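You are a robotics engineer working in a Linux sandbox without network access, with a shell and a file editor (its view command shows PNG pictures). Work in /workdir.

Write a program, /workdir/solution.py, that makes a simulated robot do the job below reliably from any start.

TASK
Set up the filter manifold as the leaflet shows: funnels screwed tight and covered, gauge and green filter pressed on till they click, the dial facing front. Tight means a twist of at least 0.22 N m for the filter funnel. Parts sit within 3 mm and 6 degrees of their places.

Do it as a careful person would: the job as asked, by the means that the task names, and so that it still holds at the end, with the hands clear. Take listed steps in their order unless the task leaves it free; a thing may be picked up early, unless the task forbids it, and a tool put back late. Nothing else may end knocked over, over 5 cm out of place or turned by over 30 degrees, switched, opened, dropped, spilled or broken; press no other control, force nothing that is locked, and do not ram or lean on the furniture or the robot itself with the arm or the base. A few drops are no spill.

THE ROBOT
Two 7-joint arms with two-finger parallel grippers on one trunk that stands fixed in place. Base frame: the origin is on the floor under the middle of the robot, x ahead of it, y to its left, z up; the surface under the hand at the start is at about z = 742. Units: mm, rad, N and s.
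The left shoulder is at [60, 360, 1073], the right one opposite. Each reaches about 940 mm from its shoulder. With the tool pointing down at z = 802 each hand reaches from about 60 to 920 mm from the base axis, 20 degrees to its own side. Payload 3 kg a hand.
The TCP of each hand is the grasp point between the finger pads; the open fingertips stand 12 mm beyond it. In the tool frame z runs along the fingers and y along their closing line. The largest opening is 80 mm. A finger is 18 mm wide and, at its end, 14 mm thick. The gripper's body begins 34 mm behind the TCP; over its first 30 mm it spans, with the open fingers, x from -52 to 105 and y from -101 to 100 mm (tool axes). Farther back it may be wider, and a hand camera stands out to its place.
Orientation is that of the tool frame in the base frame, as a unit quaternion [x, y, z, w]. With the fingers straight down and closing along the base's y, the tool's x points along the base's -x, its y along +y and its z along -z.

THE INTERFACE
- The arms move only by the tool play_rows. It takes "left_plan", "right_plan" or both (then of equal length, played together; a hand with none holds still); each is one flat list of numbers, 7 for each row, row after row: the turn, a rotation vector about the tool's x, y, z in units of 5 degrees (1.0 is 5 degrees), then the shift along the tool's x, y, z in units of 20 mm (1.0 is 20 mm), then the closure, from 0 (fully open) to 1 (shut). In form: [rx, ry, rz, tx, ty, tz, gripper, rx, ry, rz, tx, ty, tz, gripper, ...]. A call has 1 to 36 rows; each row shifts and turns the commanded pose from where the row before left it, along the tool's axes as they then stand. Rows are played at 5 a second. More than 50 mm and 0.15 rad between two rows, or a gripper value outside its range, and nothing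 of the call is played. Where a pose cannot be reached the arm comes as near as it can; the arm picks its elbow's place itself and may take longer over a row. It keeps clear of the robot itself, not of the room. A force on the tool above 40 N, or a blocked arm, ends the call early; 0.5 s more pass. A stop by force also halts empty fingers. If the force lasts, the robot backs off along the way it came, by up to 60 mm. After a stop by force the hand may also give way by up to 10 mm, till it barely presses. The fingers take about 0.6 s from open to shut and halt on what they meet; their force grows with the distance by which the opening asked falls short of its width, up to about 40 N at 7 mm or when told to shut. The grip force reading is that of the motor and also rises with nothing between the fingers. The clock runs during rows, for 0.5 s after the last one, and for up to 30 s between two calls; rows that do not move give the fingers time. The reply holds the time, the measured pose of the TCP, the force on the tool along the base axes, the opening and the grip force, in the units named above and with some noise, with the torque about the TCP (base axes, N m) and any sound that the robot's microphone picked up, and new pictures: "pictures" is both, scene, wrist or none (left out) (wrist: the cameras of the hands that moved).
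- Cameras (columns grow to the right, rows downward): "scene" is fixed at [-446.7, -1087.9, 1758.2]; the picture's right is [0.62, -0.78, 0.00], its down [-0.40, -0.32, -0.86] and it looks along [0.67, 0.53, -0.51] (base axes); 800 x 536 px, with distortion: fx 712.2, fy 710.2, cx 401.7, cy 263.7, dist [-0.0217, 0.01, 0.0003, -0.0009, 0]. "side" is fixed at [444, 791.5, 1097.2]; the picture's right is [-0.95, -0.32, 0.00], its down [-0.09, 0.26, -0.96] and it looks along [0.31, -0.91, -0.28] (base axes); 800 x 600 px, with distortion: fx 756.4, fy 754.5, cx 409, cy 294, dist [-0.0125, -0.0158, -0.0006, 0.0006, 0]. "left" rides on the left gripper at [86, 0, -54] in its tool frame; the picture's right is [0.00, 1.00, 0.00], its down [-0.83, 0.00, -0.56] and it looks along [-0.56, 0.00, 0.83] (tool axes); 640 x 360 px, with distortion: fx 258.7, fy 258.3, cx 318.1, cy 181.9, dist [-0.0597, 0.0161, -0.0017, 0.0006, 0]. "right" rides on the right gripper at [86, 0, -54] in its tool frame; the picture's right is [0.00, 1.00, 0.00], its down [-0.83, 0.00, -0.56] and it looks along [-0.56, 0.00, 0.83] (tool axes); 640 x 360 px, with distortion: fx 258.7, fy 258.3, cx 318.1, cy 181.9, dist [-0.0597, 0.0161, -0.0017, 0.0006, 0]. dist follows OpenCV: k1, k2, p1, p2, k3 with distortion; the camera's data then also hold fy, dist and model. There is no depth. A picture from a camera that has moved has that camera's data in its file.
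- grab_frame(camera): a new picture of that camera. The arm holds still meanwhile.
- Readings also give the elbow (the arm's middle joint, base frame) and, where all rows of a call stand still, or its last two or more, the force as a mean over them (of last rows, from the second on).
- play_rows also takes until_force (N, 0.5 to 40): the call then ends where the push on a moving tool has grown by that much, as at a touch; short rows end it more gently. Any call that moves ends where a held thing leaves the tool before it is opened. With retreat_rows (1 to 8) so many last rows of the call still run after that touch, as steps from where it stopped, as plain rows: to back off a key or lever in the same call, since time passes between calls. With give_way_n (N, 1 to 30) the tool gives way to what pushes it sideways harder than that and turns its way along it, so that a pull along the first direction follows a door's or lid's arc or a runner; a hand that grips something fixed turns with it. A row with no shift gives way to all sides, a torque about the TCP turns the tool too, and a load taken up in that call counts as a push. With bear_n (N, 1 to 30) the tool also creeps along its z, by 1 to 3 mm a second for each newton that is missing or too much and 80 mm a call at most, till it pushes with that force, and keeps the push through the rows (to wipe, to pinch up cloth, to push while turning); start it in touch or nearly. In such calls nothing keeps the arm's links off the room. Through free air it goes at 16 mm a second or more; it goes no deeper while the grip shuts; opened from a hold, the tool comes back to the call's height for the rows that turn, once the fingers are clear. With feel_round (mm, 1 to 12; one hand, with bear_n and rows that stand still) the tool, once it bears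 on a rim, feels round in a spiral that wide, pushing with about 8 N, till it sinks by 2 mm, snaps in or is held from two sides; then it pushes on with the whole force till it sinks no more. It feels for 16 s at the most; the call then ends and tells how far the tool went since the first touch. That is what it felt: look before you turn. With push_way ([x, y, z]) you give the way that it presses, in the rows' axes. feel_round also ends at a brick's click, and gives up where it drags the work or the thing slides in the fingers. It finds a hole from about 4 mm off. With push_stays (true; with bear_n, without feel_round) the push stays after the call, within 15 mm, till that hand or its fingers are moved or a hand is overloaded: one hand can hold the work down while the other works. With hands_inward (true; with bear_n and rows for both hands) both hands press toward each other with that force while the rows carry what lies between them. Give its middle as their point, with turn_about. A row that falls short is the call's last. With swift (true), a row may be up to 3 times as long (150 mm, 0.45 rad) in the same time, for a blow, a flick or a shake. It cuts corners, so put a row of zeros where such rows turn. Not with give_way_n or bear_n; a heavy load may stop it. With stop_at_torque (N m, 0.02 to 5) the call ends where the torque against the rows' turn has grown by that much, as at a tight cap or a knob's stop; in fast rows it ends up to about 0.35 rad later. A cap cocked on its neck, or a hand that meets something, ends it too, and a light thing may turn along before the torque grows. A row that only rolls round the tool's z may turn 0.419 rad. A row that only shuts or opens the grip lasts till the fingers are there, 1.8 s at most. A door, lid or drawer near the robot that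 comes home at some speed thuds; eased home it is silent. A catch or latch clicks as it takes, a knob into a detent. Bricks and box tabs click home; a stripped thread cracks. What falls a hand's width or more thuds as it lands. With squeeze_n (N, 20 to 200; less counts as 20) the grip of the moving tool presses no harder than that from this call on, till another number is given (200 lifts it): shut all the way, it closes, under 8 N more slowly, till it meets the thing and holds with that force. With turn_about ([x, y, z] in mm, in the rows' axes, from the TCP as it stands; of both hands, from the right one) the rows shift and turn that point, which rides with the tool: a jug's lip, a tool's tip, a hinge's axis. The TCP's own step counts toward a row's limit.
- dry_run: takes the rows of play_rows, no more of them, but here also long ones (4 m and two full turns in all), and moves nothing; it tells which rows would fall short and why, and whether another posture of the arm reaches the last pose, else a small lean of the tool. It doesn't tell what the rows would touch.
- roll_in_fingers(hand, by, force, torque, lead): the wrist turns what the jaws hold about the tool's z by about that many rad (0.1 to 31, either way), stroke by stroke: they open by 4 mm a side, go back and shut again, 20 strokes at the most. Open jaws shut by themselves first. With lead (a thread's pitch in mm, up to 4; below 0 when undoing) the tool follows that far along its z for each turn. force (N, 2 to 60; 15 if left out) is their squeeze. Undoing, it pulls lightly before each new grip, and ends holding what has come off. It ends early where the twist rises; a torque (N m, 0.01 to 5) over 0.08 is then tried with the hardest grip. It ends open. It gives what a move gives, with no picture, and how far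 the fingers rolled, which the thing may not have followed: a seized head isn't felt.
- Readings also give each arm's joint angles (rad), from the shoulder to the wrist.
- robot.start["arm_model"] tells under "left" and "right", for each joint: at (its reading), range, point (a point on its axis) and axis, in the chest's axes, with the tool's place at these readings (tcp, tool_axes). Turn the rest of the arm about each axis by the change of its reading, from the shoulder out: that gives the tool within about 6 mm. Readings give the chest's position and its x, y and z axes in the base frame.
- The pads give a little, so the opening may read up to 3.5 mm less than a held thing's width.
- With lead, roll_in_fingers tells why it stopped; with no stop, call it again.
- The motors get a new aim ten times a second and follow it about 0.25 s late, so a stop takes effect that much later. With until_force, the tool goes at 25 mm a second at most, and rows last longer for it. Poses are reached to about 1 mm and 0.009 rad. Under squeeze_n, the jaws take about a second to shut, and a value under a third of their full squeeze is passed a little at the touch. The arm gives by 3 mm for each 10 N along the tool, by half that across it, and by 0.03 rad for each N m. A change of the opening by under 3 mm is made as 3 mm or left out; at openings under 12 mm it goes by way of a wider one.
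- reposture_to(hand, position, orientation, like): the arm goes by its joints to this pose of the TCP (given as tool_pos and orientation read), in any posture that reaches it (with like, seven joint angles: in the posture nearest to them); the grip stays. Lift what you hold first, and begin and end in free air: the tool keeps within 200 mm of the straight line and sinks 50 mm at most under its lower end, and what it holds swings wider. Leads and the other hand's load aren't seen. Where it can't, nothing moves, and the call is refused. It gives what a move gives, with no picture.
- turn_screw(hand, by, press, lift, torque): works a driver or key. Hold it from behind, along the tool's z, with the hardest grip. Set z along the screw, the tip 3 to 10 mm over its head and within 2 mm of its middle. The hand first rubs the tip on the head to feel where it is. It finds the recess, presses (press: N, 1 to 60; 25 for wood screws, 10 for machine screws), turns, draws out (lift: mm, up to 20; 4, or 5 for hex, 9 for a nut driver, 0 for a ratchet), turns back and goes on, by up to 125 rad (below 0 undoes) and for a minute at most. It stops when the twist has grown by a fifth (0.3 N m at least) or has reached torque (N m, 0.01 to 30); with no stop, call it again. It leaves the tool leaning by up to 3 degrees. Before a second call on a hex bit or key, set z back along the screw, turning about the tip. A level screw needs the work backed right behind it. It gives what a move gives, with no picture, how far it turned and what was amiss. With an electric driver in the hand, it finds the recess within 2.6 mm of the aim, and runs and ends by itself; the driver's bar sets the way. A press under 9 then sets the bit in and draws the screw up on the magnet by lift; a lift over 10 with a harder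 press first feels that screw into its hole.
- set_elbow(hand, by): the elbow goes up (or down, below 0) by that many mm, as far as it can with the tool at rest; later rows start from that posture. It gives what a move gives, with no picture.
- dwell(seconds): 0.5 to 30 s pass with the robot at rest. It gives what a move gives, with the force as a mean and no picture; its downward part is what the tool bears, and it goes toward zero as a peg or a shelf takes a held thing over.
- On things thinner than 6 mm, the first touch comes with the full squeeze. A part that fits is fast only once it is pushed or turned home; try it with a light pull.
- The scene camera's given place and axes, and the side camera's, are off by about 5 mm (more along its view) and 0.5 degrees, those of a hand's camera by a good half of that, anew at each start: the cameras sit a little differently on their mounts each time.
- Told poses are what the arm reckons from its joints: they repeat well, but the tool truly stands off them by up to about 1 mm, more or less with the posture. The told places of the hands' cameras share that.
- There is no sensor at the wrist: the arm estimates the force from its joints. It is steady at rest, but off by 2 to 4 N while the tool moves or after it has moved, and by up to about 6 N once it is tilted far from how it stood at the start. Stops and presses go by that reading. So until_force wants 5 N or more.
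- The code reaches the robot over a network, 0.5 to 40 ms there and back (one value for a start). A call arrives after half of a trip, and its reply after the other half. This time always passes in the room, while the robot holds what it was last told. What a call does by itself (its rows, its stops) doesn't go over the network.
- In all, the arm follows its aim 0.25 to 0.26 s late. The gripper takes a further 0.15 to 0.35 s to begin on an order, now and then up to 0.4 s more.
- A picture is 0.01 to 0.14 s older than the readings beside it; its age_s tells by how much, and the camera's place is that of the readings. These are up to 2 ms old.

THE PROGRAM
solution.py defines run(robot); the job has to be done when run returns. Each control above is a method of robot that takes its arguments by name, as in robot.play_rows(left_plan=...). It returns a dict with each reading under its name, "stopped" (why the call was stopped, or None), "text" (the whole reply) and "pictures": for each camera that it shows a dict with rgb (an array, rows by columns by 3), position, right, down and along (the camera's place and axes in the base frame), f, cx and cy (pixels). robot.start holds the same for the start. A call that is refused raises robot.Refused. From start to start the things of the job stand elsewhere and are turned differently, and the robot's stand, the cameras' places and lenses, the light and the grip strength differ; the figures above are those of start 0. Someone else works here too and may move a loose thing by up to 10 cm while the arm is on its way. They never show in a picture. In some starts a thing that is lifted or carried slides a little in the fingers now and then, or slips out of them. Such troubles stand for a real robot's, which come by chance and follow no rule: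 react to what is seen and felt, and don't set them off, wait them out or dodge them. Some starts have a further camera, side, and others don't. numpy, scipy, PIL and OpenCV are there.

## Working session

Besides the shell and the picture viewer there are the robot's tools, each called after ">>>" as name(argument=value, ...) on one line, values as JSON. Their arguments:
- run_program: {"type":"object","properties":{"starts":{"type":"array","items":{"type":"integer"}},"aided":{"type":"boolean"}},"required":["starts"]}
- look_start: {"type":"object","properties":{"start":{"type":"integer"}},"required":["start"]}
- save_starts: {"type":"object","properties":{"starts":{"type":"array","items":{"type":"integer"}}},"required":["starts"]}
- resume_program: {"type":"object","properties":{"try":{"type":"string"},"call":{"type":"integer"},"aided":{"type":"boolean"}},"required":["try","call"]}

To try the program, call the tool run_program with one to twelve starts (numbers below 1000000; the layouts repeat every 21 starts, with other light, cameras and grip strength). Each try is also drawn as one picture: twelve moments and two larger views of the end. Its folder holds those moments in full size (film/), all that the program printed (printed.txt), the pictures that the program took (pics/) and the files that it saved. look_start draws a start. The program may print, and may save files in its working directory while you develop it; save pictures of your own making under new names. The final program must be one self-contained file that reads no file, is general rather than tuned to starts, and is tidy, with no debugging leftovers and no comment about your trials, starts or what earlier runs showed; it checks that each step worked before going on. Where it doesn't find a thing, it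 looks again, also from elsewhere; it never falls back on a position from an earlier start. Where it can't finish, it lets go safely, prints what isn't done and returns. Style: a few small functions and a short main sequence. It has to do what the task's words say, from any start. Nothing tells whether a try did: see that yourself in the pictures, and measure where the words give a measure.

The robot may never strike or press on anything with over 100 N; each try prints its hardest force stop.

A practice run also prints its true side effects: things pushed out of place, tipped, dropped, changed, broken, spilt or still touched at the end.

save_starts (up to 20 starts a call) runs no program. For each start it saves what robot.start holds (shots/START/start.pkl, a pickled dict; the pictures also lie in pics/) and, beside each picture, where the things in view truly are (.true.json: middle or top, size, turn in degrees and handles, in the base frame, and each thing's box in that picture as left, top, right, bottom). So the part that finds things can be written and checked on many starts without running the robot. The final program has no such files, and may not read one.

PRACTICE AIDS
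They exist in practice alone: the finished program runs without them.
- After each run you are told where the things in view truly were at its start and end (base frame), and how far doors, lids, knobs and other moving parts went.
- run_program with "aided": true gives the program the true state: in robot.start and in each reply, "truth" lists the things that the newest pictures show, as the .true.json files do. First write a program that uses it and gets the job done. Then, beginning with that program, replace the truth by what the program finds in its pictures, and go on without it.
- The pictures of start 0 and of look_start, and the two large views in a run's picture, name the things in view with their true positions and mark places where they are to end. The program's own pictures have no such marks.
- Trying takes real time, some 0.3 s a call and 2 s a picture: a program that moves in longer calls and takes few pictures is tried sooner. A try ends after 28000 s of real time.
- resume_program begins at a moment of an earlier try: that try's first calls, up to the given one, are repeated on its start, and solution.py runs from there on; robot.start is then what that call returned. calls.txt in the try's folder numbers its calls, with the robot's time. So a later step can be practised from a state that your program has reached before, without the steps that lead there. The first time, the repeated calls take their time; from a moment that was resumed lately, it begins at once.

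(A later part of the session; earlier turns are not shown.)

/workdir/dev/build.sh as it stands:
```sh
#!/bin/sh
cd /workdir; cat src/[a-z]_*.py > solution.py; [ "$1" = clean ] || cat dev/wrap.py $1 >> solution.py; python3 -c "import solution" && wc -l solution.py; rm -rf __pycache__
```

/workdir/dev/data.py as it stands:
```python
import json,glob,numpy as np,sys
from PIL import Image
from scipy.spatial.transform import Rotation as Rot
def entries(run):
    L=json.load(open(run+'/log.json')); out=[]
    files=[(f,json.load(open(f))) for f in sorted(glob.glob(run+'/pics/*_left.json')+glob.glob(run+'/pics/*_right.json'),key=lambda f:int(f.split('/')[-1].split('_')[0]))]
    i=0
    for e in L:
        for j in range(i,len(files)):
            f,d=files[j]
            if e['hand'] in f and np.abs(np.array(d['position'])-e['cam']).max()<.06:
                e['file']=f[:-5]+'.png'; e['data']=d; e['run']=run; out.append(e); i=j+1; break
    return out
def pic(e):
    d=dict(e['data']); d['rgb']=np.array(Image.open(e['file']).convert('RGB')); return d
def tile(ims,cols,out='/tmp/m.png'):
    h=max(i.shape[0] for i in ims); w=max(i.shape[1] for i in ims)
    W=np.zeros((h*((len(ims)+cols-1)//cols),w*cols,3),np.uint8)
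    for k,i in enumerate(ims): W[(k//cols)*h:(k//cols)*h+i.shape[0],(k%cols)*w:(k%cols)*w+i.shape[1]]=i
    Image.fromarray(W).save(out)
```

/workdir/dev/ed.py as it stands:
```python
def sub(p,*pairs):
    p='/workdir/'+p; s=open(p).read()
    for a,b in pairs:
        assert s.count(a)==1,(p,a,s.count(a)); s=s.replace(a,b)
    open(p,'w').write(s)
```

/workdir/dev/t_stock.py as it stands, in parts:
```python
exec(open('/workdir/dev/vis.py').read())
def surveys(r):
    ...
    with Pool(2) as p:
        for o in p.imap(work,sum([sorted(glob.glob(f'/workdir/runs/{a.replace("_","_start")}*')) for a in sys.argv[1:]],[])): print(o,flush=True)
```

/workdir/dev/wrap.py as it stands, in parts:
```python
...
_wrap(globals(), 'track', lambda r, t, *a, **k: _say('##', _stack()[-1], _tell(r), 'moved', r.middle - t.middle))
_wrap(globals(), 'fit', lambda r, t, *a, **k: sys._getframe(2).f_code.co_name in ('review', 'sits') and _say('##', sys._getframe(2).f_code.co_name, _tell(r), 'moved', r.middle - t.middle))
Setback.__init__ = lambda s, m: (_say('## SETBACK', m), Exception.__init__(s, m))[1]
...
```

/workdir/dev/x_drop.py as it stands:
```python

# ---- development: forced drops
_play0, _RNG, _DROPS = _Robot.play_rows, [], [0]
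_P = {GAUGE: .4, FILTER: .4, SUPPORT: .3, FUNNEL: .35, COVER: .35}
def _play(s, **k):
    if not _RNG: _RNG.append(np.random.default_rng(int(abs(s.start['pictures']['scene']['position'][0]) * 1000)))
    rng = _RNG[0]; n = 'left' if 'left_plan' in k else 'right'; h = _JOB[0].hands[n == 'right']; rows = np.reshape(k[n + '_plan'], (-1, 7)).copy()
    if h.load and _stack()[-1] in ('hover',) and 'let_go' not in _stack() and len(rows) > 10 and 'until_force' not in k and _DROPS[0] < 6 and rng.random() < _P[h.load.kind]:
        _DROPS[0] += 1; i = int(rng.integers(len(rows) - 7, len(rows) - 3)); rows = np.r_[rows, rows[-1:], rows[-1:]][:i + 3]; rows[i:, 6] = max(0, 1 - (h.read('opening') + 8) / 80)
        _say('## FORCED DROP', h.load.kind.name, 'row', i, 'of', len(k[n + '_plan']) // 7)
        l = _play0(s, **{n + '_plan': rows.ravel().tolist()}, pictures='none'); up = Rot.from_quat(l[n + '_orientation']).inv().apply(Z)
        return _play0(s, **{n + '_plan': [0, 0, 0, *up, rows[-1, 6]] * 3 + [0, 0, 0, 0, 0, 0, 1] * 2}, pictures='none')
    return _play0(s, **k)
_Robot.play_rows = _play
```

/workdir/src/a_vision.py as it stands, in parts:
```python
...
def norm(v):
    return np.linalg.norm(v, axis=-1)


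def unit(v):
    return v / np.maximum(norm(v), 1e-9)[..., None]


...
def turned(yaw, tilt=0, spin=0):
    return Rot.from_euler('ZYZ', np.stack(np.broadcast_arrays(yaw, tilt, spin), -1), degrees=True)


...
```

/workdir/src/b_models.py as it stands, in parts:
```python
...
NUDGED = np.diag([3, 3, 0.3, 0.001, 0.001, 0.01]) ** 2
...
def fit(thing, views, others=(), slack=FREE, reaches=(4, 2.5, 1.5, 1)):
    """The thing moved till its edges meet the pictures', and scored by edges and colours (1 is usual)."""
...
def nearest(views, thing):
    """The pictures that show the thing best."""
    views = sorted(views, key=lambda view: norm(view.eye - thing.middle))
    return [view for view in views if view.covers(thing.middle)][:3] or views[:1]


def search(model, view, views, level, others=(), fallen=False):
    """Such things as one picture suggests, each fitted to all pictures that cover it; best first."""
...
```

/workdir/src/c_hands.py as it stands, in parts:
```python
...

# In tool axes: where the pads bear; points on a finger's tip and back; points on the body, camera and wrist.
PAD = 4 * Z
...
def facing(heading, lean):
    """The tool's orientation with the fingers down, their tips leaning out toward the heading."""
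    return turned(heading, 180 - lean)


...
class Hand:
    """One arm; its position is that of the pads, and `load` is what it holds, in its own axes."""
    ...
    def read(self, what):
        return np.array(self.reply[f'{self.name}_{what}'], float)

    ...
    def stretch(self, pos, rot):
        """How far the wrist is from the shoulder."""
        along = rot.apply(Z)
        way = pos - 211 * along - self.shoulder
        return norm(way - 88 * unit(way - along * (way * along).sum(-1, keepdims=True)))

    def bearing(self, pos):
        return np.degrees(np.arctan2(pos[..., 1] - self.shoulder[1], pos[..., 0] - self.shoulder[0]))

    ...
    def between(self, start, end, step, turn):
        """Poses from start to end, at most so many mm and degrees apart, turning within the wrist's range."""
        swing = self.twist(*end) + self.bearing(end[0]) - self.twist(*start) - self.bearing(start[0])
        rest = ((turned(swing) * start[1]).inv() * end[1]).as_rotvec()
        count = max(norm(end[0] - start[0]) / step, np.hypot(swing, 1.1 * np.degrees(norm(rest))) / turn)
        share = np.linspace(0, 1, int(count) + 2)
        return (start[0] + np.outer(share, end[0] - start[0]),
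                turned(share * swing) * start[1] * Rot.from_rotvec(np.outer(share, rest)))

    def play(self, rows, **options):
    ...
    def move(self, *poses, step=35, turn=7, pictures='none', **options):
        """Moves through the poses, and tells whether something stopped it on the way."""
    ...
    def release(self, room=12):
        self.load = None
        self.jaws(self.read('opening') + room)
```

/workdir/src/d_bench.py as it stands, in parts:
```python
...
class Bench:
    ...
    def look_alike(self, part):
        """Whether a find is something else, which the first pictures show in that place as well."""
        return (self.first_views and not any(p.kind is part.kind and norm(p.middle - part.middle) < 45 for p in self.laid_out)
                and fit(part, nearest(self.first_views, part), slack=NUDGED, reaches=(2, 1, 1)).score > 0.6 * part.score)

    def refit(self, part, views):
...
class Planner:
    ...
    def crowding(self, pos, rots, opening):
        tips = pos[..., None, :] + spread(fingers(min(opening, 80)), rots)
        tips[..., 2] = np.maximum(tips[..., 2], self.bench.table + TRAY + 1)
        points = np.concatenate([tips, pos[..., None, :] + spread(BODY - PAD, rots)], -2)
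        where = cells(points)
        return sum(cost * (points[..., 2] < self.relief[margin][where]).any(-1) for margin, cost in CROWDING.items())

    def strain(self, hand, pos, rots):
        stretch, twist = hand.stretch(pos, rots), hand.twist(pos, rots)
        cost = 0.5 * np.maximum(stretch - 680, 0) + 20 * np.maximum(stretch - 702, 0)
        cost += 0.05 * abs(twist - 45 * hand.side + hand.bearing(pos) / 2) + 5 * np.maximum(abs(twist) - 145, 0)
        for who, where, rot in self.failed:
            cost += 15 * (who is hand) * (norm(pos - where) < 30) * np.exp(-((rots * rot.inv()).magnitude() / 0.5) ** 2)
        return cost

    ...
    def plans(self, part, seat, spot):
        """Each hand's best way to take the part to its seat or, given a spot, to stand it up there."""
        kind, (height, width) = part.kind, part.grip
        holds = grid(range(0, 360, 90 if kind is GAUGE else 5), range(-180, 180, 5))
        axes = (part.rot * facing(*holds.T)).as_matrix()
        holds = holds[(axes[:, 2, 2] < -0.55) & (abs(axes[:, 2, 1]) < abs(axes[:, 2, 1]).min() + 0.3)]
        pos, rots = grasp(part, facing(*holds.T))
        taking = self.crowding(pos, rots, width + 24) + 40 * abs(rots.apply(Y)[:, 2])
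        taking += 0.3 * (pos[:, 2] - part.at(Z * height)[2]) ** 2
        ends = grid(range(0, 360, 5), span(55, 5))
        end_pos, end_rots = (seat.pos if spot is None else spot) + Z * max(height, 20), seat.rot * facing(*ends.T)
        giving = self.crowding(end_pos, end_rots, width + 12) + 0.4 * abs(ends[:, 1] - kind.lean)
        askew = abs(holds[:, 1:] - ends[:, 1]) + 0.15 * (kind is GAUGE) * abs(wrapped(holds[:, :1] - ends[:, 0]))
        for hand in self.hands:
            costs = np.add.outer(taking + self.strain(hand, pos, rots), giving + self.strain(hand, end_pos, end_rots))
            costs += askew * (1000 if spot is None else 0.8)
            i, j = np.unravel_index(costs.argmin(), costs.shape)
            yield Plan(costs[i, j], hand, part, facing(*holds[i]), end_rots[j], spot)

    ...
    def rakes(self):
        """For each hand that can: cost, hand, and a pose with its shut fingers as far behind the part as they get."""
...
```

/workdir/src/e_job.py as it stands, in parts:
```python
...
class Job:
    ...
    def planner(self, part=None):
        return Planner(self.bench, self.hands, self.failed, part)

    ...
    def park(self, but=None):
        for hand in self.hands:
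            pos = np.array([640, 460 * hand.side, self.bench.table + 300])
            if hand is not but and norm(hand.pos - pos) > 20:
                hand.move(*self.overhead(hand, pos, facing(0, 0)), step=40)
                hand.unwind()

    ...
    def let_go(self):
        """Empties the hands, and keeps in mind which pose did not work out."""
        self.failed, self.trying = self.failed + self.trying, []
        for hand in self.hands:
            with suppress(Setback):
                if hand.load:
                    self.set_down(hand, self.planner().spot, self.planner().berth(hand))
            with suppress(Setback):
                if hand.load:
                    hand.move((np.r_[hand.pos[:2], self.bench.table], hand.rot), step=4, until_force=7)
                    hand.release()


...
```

```bash
cd /workdir && python3 - <<'E'
import re,glob
for f in sorted(glob.glob('/workdir/runs/0[12]*/trace.txt')):
    L=[l for l in open(f) if l[0].isdigit() or 'FORCED' in l or 'slipped' in l]
    for i,l in enumerate(L):
        if 'slipped' in l and l[0]=='#' and not any('FORCED' in x for x in L[i-3:i]):
            j=max(k for k in range(i) if 'pick.jaws' in L[k]) if any('pick.jaws' in x for x in L[:i]) else i-3
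            g=lambda x:(x.split()[1],float(x.split()[4]),re.search(r'\[.*?\]',x)[0])
            print(f[14:26],l[15:32].strip(),g(L[j])[2],g(L[i-1])[0],'dt %.1f'%(g(L[i-1])[1]-g(L[j])[1]),g(L[i-1])[2],re.findall(r'row \d+',L[i-1]))
E
cat /tmp/stock.txt
```

```text
016_start0/t membrane support [854.7, 258.8, 774.0] set_down dt 5.1 [649.7, -81.2, 816.6] ['row 16']
016_start0/t funnel cover slip [720.4, -497.2, 771.9] install dt 4.1 [755.4, -367.0, 964.6] ['row 11']
017_start100 filter funnel sli [658.4, -348.3, 807.7] install dt 2.8 [658.8, -348.1, 909.5] ['row 3']
017_start102 funnel cover slip [634.6, -481.9, 766.9] install dt 2.6 [634.5, -481.5, 885.2] ['row 4']
017_start103 green filter slip [632.4, -65.0, 771.7] install dt 4.0 [748.5, -177.1, 878.9] ['row 9']
017_start108 membrane support [638.8, -123.8, 763.9] install dt 3.1 [653.0, -125.7, 891.4] ['row 5']
017_start111 funnel cover slip [751.2, -433.1, 767.2] install dt 2.9 [750.3, -434.1, 890.9] ['row 4']
019_start114 membrane support [761.4, 269.2, 779.2] set_down dt 2.9 [722.4, 164.7, 811.2] ['row 5']
019_start114 funnel cover slip [744.3, -483.8, 777.0] pick dt 1.2 [744.3, -484.2, 799.4] ['row 5']
019_start116 membrane support [646.4, 279.9, 774.3] set_down dt 3.3 [639.3, 129.4, 807.1] ['row 7']
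019_start116 filter funnel sli [630.1, -369.0, 817.6] install.hover dt 3.4 [648.5, -334.3, 951.0] ['row 6']
019_start117 funnel cover slip [657.0, -436.1, 769.2] install.hover dt 3.5 [669.2, -397.4, 962.2] ['row 8']
020_start124 membrane support [764.4, -87.0, 754.7] set_down dt 4.7 [630.9, -66.2, 777.9] ['row 12']
```

```bash
cd /workdir && cat > /tmp/a.py <<'E'
exec(open('/workdir/dev/vis.py').read())
class R: start={}
H={'l':Hand(R,'left',1),'r':Hand(R,'right',-1)}; ok=[]
for f in sorted(glob.glob('/workdir/runs/0[12][0789]*/trace.txt')):
    for l in open(f):
        m=re.match(r'\d+ \S+ (\w) t \S+ (\[.*?\]) (-?\d+)/(-?\d+)/',l)
        if m:
            rot=facing(int(m[3]),int(m[4])); s=H[m[1]].stretch(np.array(eval(m[2]))+rot.apply(PAD),rot)
            if 'reach' in l: print(f[14:26],'%.0f'%s,l.split()[1],m[2],m[3],m[4],l[l.index('(row'):][:70].strip())
            else: ok.append(s)
print(np.sort(ok)[::-1][:200:8])
E
python3 /tmp/a.py;  cat /tmp/stock.txt
```

```text
019_start113 670 install.hover [812.1, 12.2, 896.2] -51 25 (row 16: joint 1 at its end (1 is at the shoulder); short by 17.0']
019_start113 645 sweep [674.1, 8.2, 966.8] -3 -5 (row 11: joint 1 at its end (1 is at the shoulder); short by 13.0']
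019_start116 659 sweep [688.3, 30.5, 976.7] -2 -8 (row 7: joint 1 at its end (1 is at the shoulder); short by 12.0 m', '
019_start116 598 set_down [627.2, -73.8, 807.5] -21 10 (row 14: joint 1, 2 at its end (1 is at the shoulder); short by 1', 's
019_start116 598 let_go.set_down [627.2, -73.7, 807.8] -21 10 (row 2: joint 1, 2 at its end (1 is at the shoulder); short by 3.0', '
019_start116 599 let_go [626.8, -71.7, 784.8] -21 10 (row 7: joint 1, 2 at its end (1 is at the shoulder); short by 5.0', '
019_start116 629 sweep [652.6, -26.6, 976.1] -11 0 (row 8: joint 1 at its end (1 is at the shoulder); short by 8.0 mm', '
019_start116 599 set_down [627.6, -70.6, 808.3] -20 9 (row 15: joint 1, 2 at its end (1 is at the shoulder); short by 6', 's
019_start116 599 let_go.set_down [627.4, -70.8, 808.2] -20 9 (row 2: joint 1, 2 at its end (1 is at the shoulder); short by 6.0', '
019_start116 600 let_go [626.7, -68.4, 785.6] -19 9 (row 7: joint 1, 2 at its end (1 is at the shoulder); short by 5.0', '
019_start116 616 sweep [644.0, -40.5, 976.4] -13 4 (row 7: joint 1 at its end (1 is at the shoulder); short by 8.0 mm', '
019_start116 709 sweep [806.5, 94.0, 977.0] -114 -22 (row 14: the arm is stretched; short by 4.0 mm and 0.07 rad)', 'stops
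019_start118 720 pick.approach [702.0, -58.5, 969.2] 56 -27 (row 10: the arm is stretched; short by 4.0 mm and 0.052 rad)']
020_start125 718 pick.approach [804.1, -73.7, 915.6] 34 -2 (row 6: the arm is stretched; short by 5.0 mm and 0.087 rad)']
020_start125 719 sweep.park [802.7, -73.9, 936.5] 34 -2 (row 1: the arm is stretched; short by 11.0 mm and 0.0 rad)']
020_start125 614 sweep [671.4, 115.0, 993.2] 0 -8 (row 11: the arm would meet the other arm; short by 22.0 mm and 0']
020_start125 719 sweep [801.0, -74.6, 957.2] 34 -2 (row 2: the arm is stretched; short by 21.0 mm and 0.0 rad)']
020_start125 719 set_down [722.5, -140.1, 944.8] 80 -55 (row 18: the arm is stretched; short by 2.0 mm and 0.052 rad)']
020_start125 718 let_go.set_down [722.1, -140.8, 945.0] 80 -55 (row 2: the arm is stretched; short by 5.0 mm and 0.105 rad)']
[744.1  718.74 716.38 715.62 706.66 705.36 704.67 704.24 704.05 703.74 703.3  702.89 702.55 702.33 702.2  701.98 701.75 701.34 701.26 701.15 700.99 700.87 700.8  700.68 700.6 ]
```

```bash
cd /workdir && python3 - <<'E'
exec(open('dev/ed.py').read())
sub('src/c_hands.py',('''    def bearing(self''','''    def drawn_in(self, pos, rot):
        """The place, brought nearer to the shoulder if the arm does not reach it."""
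        excess = np.maximum(self.stretch(pos, rot) - REACH, 0)
        return pos - 1.2 * excess[..., None] * unit((pos - self.shoulder) * [1, 1, 0])

    def bearing(self'''),
('''        return (start[0] + np.outer(share, end[0] - start[0]),
                turned(share * swing) * start[1] * Rot.from_rotvec(np.outer(share, rest)))
''','''        rots = turned(share * swing) * start[1] * Rot.from_rotvec(np.outer(share, rest))
        return self.drawn_in(start[0] + np.outer(share, end[0] - start[0]), rots), rots
'''),
('''# In tool axes: where the pads bear''','''REACH = 710
# In tool axes: where the pads bear'''))
sub('src/d_bench.py',('0.5 * np.maximum(stretch - 680, 0) + 20 * np.maximum(stretch - 702, 0)','0.5 * np.maximum(stretch - REACH + 30, 0) + 20 * np.maximum(stretch - REACH + 8, 0)'))
sub('src/e_job.py',('''        for hand in self.hands:
            with suppress(Setback):
                if hand.load:
                    self.set_down''','''        for hand in 3 * self.hands:
            with suppress(Setback):
                if hand.load:
                    self.set_down'''),
('''                if hand.load:
                    hand.move((np.r_[hand.pos[:2], self.bench.table], hand.rot), step=4, until_force=7)
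                    hand.release()
''','''                if hand.load and hand.move((np.r_[hand.pos[:2], self.bench.table], hand.rot), step=4, until_force=7):
                    hand.release()
                elif hand.load:
                    self.park()
'''))
E
cat dev/t_rake.py; grep -A5 -m1 '^490 ' runs/020_start125/trace.txt >/dev/null; grep -E '^49[123] ' runs/020_start125/trace.txt | cut -c1-250; grep -B3 '^493 ' runs/020_start125/trace.txt | cut -c1-200; cat /tmp/stock.txt
```

```text
exec(open('/workdir/dev/vis.py').read())
class R: start={}
r=RUNS[0]; T={}
for e in entries(r):
    if e['tag']=='survey' and e['n']<14:
        for t in things(e): T[tuple(t.t['centre'])]=t
def work(a):
    kind,tilt=PARTS[a[0]],a[1]; rng=np.random.default_rng(0)
    job=Job(R); b=job.bench; b.manifold=[t for t in T.values() if t.kind is MANIFOLD][0]; b.laid_out=[t for t in T.values() if t.kind is not MANIFOLD]
    i=[k for k,_ in STEPS].index(kind)+(kind.count>1); b.note(STEPS[:i]); out=f'{kind.name[-7:]} {tilt}: '
    from scipy.spatial import cKDTree
    tree=cKDTree(np.vstack([b.manifold.cloud,b.manifold.at(FITTINGS[:378]),b.manifold.at(FITTINGS[:378]*[1,1,.5]),b.manifold.at(FITTINGS[:378]*[1,1,.1])]))
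    for x in (-110,-80,-60,-45,-35,-25,45,70):
        s=''
        for k in range(60):
            p=Thing(kind,rot=turned(rng.uniform(0,360),tilt,0)).resting(b.manifold.at([x,rng.uniform(-160,160),0]))
            if tree.query(p.cloud[::5])[0].min()<2: continue
            b.loose=[p]; pl=job.plan([p],b.seat(*STEPS[i]))
            if pl: s+='.'
            else:
                w=list(job.planner(p).rakes())
                s+=str(int(norm((min(w,key=lambda w:w[0])[2]-p.middle)[:2])//5)) if w and x<0 else 'X'
            if len(s)==6: break
        out+=f'{x}:{s} '
    return out
with Pool(2) as p:
    for o in p.imap(work,[(i,t) for i,k in enumerate(PARTS) for t in (0,*k.rests)]): print(o)
491 pick.approach r t 1563.4 [769.5, -185.4, 843.5] -9/35/0 F [2.5, 1.9, -0.2] Tz 0.0 o 40.8 j0.5 
492 pick.approach r t 1564.6 [768.3, -185.6, 798.3] -9/35/0 F [1.4, 1.7, -0.2] Tz -0.07 o 40.8 j0.5 
493 pick r t 1566.2 [771.0, -185.2, 783.3] -9/35/0 F [-1.0, 0.8, -0.6] Tz -0.06 o 40.8 j0.5 ["stopped in row 5 (right hand): the force on the tool changed by as much as was asked; the commanded pose now lies on the row's lin"]
## refind cover s 0.96 at [ 770.9 -185.4  758.9] tilt 1 ERR [-1.1 -0.4 -0.1] tilt 0 moved [-0.6  0.8  0.6]
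492 pick.approach r t 1564.6 [768.3, -185.6, 798.3] -9/35/0 F [1.4, 1.7, -0.2] Tz -0.07 o 40.8 j0.5 
## refind cover s 0.76 at [ 773.7 -185.3  758.9] tilt 1 ERR [ 1.7 -0.3 -0.1] tilt 0 moved [ 2.8  0.1 -0. ]
493 pick r t 1566.2 [771.0, -185.2, 783.3] -9/35/0 F [-1.0, 0.8, -0.6] Tz -0.06 o 40.8 j0.5 ["stopped in row 5 (right hand): the force on the tool changed by as much as was asked; the commanded pose n
```

```bash
sleep 575; cat /tmp/stock.txt
```

```text
020_start120 n144 sw 3/3 248s | support 0.71/0.71 t49/49 e4
020_start121 n69 sw 1/1 59s | filter 0.86/0.86 t0/0 e2
020_start121 n87 sw 1/1 66s | filter 1.09/1.09 t136/136 e2
020_start121 n174 sw 1/1 42s | support 0.94/0.94 t49/49 e2
020_start121 n207 sw 1/1 42s | funnel 0.93/0.93 t0/0 e2
020_start121 n403 sw 1/1 62s | cover 1.01/1.01 t0/0 e3
```

```bash
sleep 575; cat /tmp/stock.txt; top -bn1 | head -12
```

```text
020_start120 n144 sw 3/3 248s | support 0.71/0.71 t49/49 e4
020_start121 n69 sw 1/1 59s | filter 0.86/0.86 t0/0 e2
020_start121 n87 sw 1/1 66s | filter 1.09/1.09 t136/136 e2
020_start121 n174 sw 1/1 42s | support 0.94/0.94 t49/49 e2
020_start121 n207 sw 1/1 42s | funnel 0.93/0.93 t0/0 e2
020_start121 n403 sw 1/1 62s | cover 1.01/1.01 t0/0 e3
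020_start122 n97 sw 1/1 97s | support 0.71/0.71 t180/180 e2
020_start122 n147 sw 1/1 95s | support 0.76/0.76 t180/180 e3
020_start122 n186 sw 1/1 35s | funnel 0.97/0.97 t180/180 e3
020_start122 n393 sw 1/1 52s | cover 0.99/0.99 t0/0 e2
020_start122 n414 sw 1/1 51s | cover 0.98/0.98 t0/0 e4
020_start122 n495 sw 1/1 94s | cover 0.67/0.67 t140/139 e5
020_start122 n516 sw 1/1 113s | cover 0.86/0.86 t0/0 e3 | cover 0.72/0.72 t140/139 e5
020_start122 n564 sw 1/1 104s | cover 0.83/0.83 t0/0 e3
020_start123 n29 sw 1/1 194s | gauge 1.13/1.13 t74/74 e3
020_start123 n54 sw 1/2 167s | gauge 0.99/0.99 t74/74 e3
020_start123 n110 sw 1/1 76s | filter 1.00/1.00 t0/0 e2
020_start123 n214 sw 1/1 158s | funnel 1.20/1.20 t41/41 e1
020_start123 n349 sw 1/1 28s | funnel 0.99/0.99 t86/86 e3
020_start123 n368 sw 1/1 28s | funnel 1.19/1.19 t86/86 e2
020_start123 n386 sw 1/1 27s | funnel 1.24/1.19 t86/86 e5
020_start123 n404 sw 1/1 28s | funnel 1.24/1.24 t0/0 e2
020_start123 n503 sw 1/1 111s | cover 0.81/0.81 t0/0 e4
top - 05:26:51 up  6:48,  0 users,  load average: 2.00, 2.00, 2.00
Tasks: 81 total, 3 running, 78 sleep, 0 d-sleep, 0 stopped, 0 zombie
%Cpu(s):100.0 us,  0.0 sy,  0.0 ni,  0.0 id,  0.0 wa,  0.0 hi,  0.0 si,  0.0 st 
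MiB Mem :   3984.7 total,   2819.8 free,   1047.6 used,    348.8 buff/cache     
MiB Swap:      0.0 total,      0.0 free,      0.0 used.   2937.1 avail Mem 

  PID USER      PR  NI    VIRT    RES    SHR S  %CPU  %MEM     TIME+ COMMAND
 5828 agent     20   0  811772 507680  22072 R 100.0  12.4  19:51.13 python3.13
 5829 agent     20   0  567836 264060  22072 R 100.0   6.5  19:48.53 python3.13
  445 root      20   0   44780  27800   5656 S   4.8   0.7   2:03.32 python3.13
 3746 root      20   0       0      0      0 I   4.8   0.0   2:02.82 kdamond.0
    1 root      10 -10   66156  13668   9992 S   0.0   0.3   1:40.97 process_a+
```

```bash
sleep 570; tail -n +24 /tmp/stock.txt
```

```text
(no output)
```

```bash
sleep 575; tail -n +24 /tmp/stock.txt
```

```text
(no output)
```

```bash
for i in $(seq 57); do sleep 10; grep -q start125 /tmp/stock.txt && break; done; tail -n +24 /tmp/stock.txt
```

```text
(no output)
```

```bash
for i in $(seq 57); do sleep 10; grep -q start125 /tmp/stock.txt && break; done; tail -n +24 /tmp/stock.txt; top -bn1 | sed -n 7,10p; grep -c '## done' /workdir/runs/020_start12[45]/trace.txt
```

```text
020_start124 n96 sw 3/3 252s | MISSING membrane support [([-504.0, 1012.0, -720.0], 90)]
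020_start124 n147 sw 3/3 308s | support 1.03/1.03 t0/0 e2 | MISSING membrane support [([-504.0, 1012.0, -720.0], 90)]
020_start124 n182 sw 3/3 317s | support 1.04/1.04 t0/0 e2 | MISSING membrane support [([-505.0, 1012.0, -720.0], 90)]
020_start124 n240 sw 3/3 315s | support 1.02/1.02 t0/0 e2 | MISSING membrane support [([-504.0, 1012.0, -720.0], 90)]
020_start124 n280 sw 3/3 288s | support 0.91/0.91 t49/49 e2 | MISSING membrane support [([-504.0, 1012.0, -720.0], 90)]
020_start124 n314 sw 3/3 308s | support 0.93/0.93 t49/49 e1 | MISSING membrane support [([-504.0, 1012.0, -720.0], 90)]
020_start124 n356 sw 3/3 304s | support 0.97/0.97 t49/49 e1 | MISSING membrane support [([-504.0, 1012.0, -721.0], 90)]
020_start124 n401 sw 3/3 297s | MISSING membrane support [([-504.0, 1012.0, -721.0], 90)]
020_start125 n84 sw 1/1 48s | support 0.95/0.95 t49/49 e2
020_start125 n113 sw 1/1 51s | support 0.96/0.96 t49/49 e2 | support 0.85/0.85 t180/180 e2
020_start125 n165 sw 2/2 128s | support 1.03/1.03 t49/49 e2 | support 0.89/0.89 t180/180 e2
020_start125 n198 sw 1/1 131s | support 0.83/0.83 t180/180 e1
020_start125 n235 sw 1/1 40s | funnel 1.17/1.17 t0/0 e1
020_start125 n375 sw 1/1 35s | funnel 1.17/1.17 t0/0 e1
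020_start125 n472 sw 1/1 138s | cover 0.82/0.82 t0/0 e2
020_start125 n490 sw 1/1 68s | cover 0.97/0.97 t0/0 e2
020_start125 n576 sw 1/1 138s | cover 0.74/0.74 t0/0 e2
019_start112 n59 sw 1/1 1s | BAD funnel 1.05/1.47 t0/0 e7 [  33. -261.   41.]
019_start112 n77 sw 1/1 97s | filter 0.94/0.94 t0/0 e1
019_start112 n117 sw 3/3 590s | MISSING green filter [([-690.0, 15.0, -677.0], 56), ([-689.0, 15.0, -677.0], 56)]
019_start113 n47 sw 1/1 224s | gauge 1.06/1.06 t90/88 e0
019_start113 n131 sw 1/1 45s | support 1.03/1.03 t0/0 e1
019_start113 n144 sw 1/1 48s | support 1.00/1.00 t0/0 e1
019_start113 n174 sw 1/1 46s | support 0.99/0.99 t0/0 e2
019_start113 n362 sw 1/1 35s | funnel 1.12/1.12 t86/86 e2
019_start113 n390 sw 1/1 34s | funnel 1.09/1.09 t86/86 e2
  PID USER      PR  NI    VIRT    RES    SHR S  %CPU  %MEM     TIME+ COMMAND
 5828 agent     20   0  736516 432752  22072 R  97.7  10.6  56:44.57 python3.13
 5829 agent     20   0  630516 326460  22072 R  92.9   8.0  56:40.87 python3.13
    1 root      10 -10   66264  13700   9992 S   0.0   0.3   1:46.55 process_a+
/workdir/runs/020_start124/trace.txt:9
/workdir/runs/020_start125/trace.txt:16
```

```bash
cd /workdir && pkill -f t_stock; python3 - <<'E'
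exec(open('dev/ed.py').read())
sub('src/d_bench.py',('''        return (self.first_views and not any(p.kind is part.kind and norm(p.middle - part.middle) < 45 for p in self.laid_out)
                and fit(part, nearest(self.first_views, part), slack=NUDGED, reaches=(2, 1, 1)).score > 0.6 * part.score)
''','''        if not self.laid_out or any(norm(p.middle - part.middle) < 40 for p in self.laid_out):
            return False
        return fit(part, nearest(self.first_views, part), slack=NUDGED, reaches=(2, 1, 1)).score > 0.6 * part.score
'''))
s=open('dev/t_rake.py').read()
a=s.index("            if pl: s+='.'"); b=s.index("        out+=f'{x}")
s=s[:a]+'''            if pl and pl.cost<45: s+='. '
            else:
                w=list(job.planner(p).rakes()); w=w and min(w,key=lambda w:w[0])
                s+=('%.0f'%pl.cost if pl else 'X')+('/%.0f(%.0f) '%(w[0],norm((w[2]-p.middle)[:2])) if w else '/X ')
            if s.count(' ')==4: break
'''+s[b:]
s=s.replace('(-110,-80,-60,-45,-35,-25,45,70)','(-70,-55,-42)').replace('print(o)','print(o,flush=True)')
open('dev/t_rake2.py','w').write(s)
E
timeout 570 python3 dev/t_rake2.py
```

```text
 funnel 0: -70:. . . .  -55:. . . .  -42: 
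 funnel 50: -70:. . 75/36(34) .  -55:X/53(22) X/53(16) X/54(16) X/42(30)  -42: 
 funnel 86: -70:62/49(20) X/37(28) X/40(26) X/50(20)  -55:X/53(22) X/47(22) X/59(14) X/48(22)  -42: 
 funnel 180: -70:91/49(24) 91/36(26) 90/47(22) 91/37(26)  -55:92/71(6) 93/53(22) 93/56(16) 93/47(22)  -42: 
support 0: -70:. . . .  -55:. . . .  -42:X/71(6) X/71(6) 57/68(6) X/74(8)  
support 49: -70:X/49(20) 50/41(24) . .  -55:X/62(12) X/62(12) X/71(6) X/62(16)  -42:X/71(6) X/71(6) X/68(6) X/74(8)  
support 90: -70:X/49(20) 82/41(24) X/66(12) 53/47(22)  -55:X/62(12) X/62(12) X/119(4) X/71(6)  -42:X/80(4) X/71(6) X/71(6) X/68(6)  
support 140: -70:120/49(20) 105/41(24) 130/66(12) 74/47(22)  -55:X/62(12) X/62(12) 182/71(6) X/62(16)  -42:X/71(6) X/71(6) 168/68(6) X/74(8)  
support 180: -70:99/49(20) 102/41(24) 99/47(22) 102/38(28)  -55:120/62(12) 100/71(6) 101/62(16) 101/53(18)  -42:111/71(6) 142/68(6) 102/74(8) 111/71(10)  
l cover 0: -70:. . . .  -55:. . . .  -42:97/68(6) 88/86(0) 89/85(6) 61/X  
l cover 25: -70:. . . .  -55:. X/68(8) 82/65(14) .  -42:68/68(6) X/86(0) X/85(6) 106/X  
l cover 140: -70:152/50(20) 118/41(24) 79/50(20) X/38(28)  -55:X/71(6) X/68(8) X/65(14) X/62(12)  -42:161/68(6) X/86(0) X/85(6) X/X  
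l cover 180: -70:99/50(20) 102/41(24) 99/50(20) 102/38(28)  -55:101/71(6) 101/68(8) 101/65(14) 101/62(12)  -42:109/68(6) X/86(0) X/85(6) X/X  
 filter 0: -70:. . . .  -55:. . . .  -42:51/68(6) X/71(6) X/68(8) X/X  
 filter 56: -70:X/49(20) . . .  -55:X/48(20) X/49(20) 110/71(6) X/62(16)  -42:X/71(6) X/71(6) 116/68(6) X/74(8)  
 filter 95: -70:X/49(20) 63/24(34) X/66(12) 53/47(22)  -55:X/47(20) X/49(20) X/71(6) X/59(18)  -42:X/71(6) X/71(6) X/68(6) X/71(6)  
 filter 136: -70:155/49(20) 86/24(34) 73/47(22) 80/24(34)  -55:147/49(20) 124/71(6) X/62(16) X/53(18)  -42:X/71(6) 132/68(6) X/74(8) X/71(10)  
 filter 180: -70:97/49(20) 95/24(34) 97/47(22) 95/24(34)  -55:98/71(6) 99/62(16) 98/53(22) 99/50(20)  -42:98/68(6) 102/74(8) 109/71(10) 99/X  
m gauge 0: -70:. . . .  -55:. . . .  -42:X/117(0) X/71(10) X/62(12) X/61(14)  
m gauge 74: -70:X/49(20) 50/24(34) X/47(22) X/24(34)  -55:X/49(20) X/71(6) X/62(16) X/53(18)  -42:X/71(6) X/66(6) X/74(8) X/71(10)  
m gauge 90: -70:X/49(20) 65/24(34) X/47(22) X/24(34)  -55:X/49(20) X/71(6) X/62(16) X/53(18)  -42:X/71(6) X/66(6) X/74(8) X/71(10)  
m gauge 112: -70:X/49(20) 82/24(34) X/47(22) X/24(34)  -55:X/49(20) X/71(6) X/62(16) X/53(18)  -42:X/66(6) X/74(8) X/71(10) X/X  
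```

```bash
cd /workdir && python3 - <<'E'
exec(open('dev/ed.py').read())
sub('src/d_bench.py',('''        taking = self.crowding(pos, rots, width + 24) + 40''','''        caution = 6 if any(norm(where - part.middle) < 40 for _, where, _ in self.failed) else 1
        taking = caution * self.crowding(pos, rots, width + 24) + 40'''))
sub('dev/wrap.py',("in ('review', 'sits') and","== 'sits' and"))
s=open('dev/x_drop.py').read()
s=s.replace("in ('hover',)","in ('hover', 'set_down')").replace("rng.integers(len(rows) - 7, len(rows) - 3)","rng.integers(0, min(14, len(rows) - 3))").replace("_DROPS[0] < 6","_DROPS[0] < 5")
open('dev/x_drop.py','w').write(s)
E
grep -n "_getframe" dev/wrap.py | cut -c1-150; dev/build.sh dev/x_drop.py
```

```text
52:_wrap(globals(), 'fit', lambda r, t, *a, **k: sys._getframe(2).f_code.co_name == 'sits' and _say('##', sys._getframe(2).f_code.co_name, _tell(r), '
1262 solution.py
```

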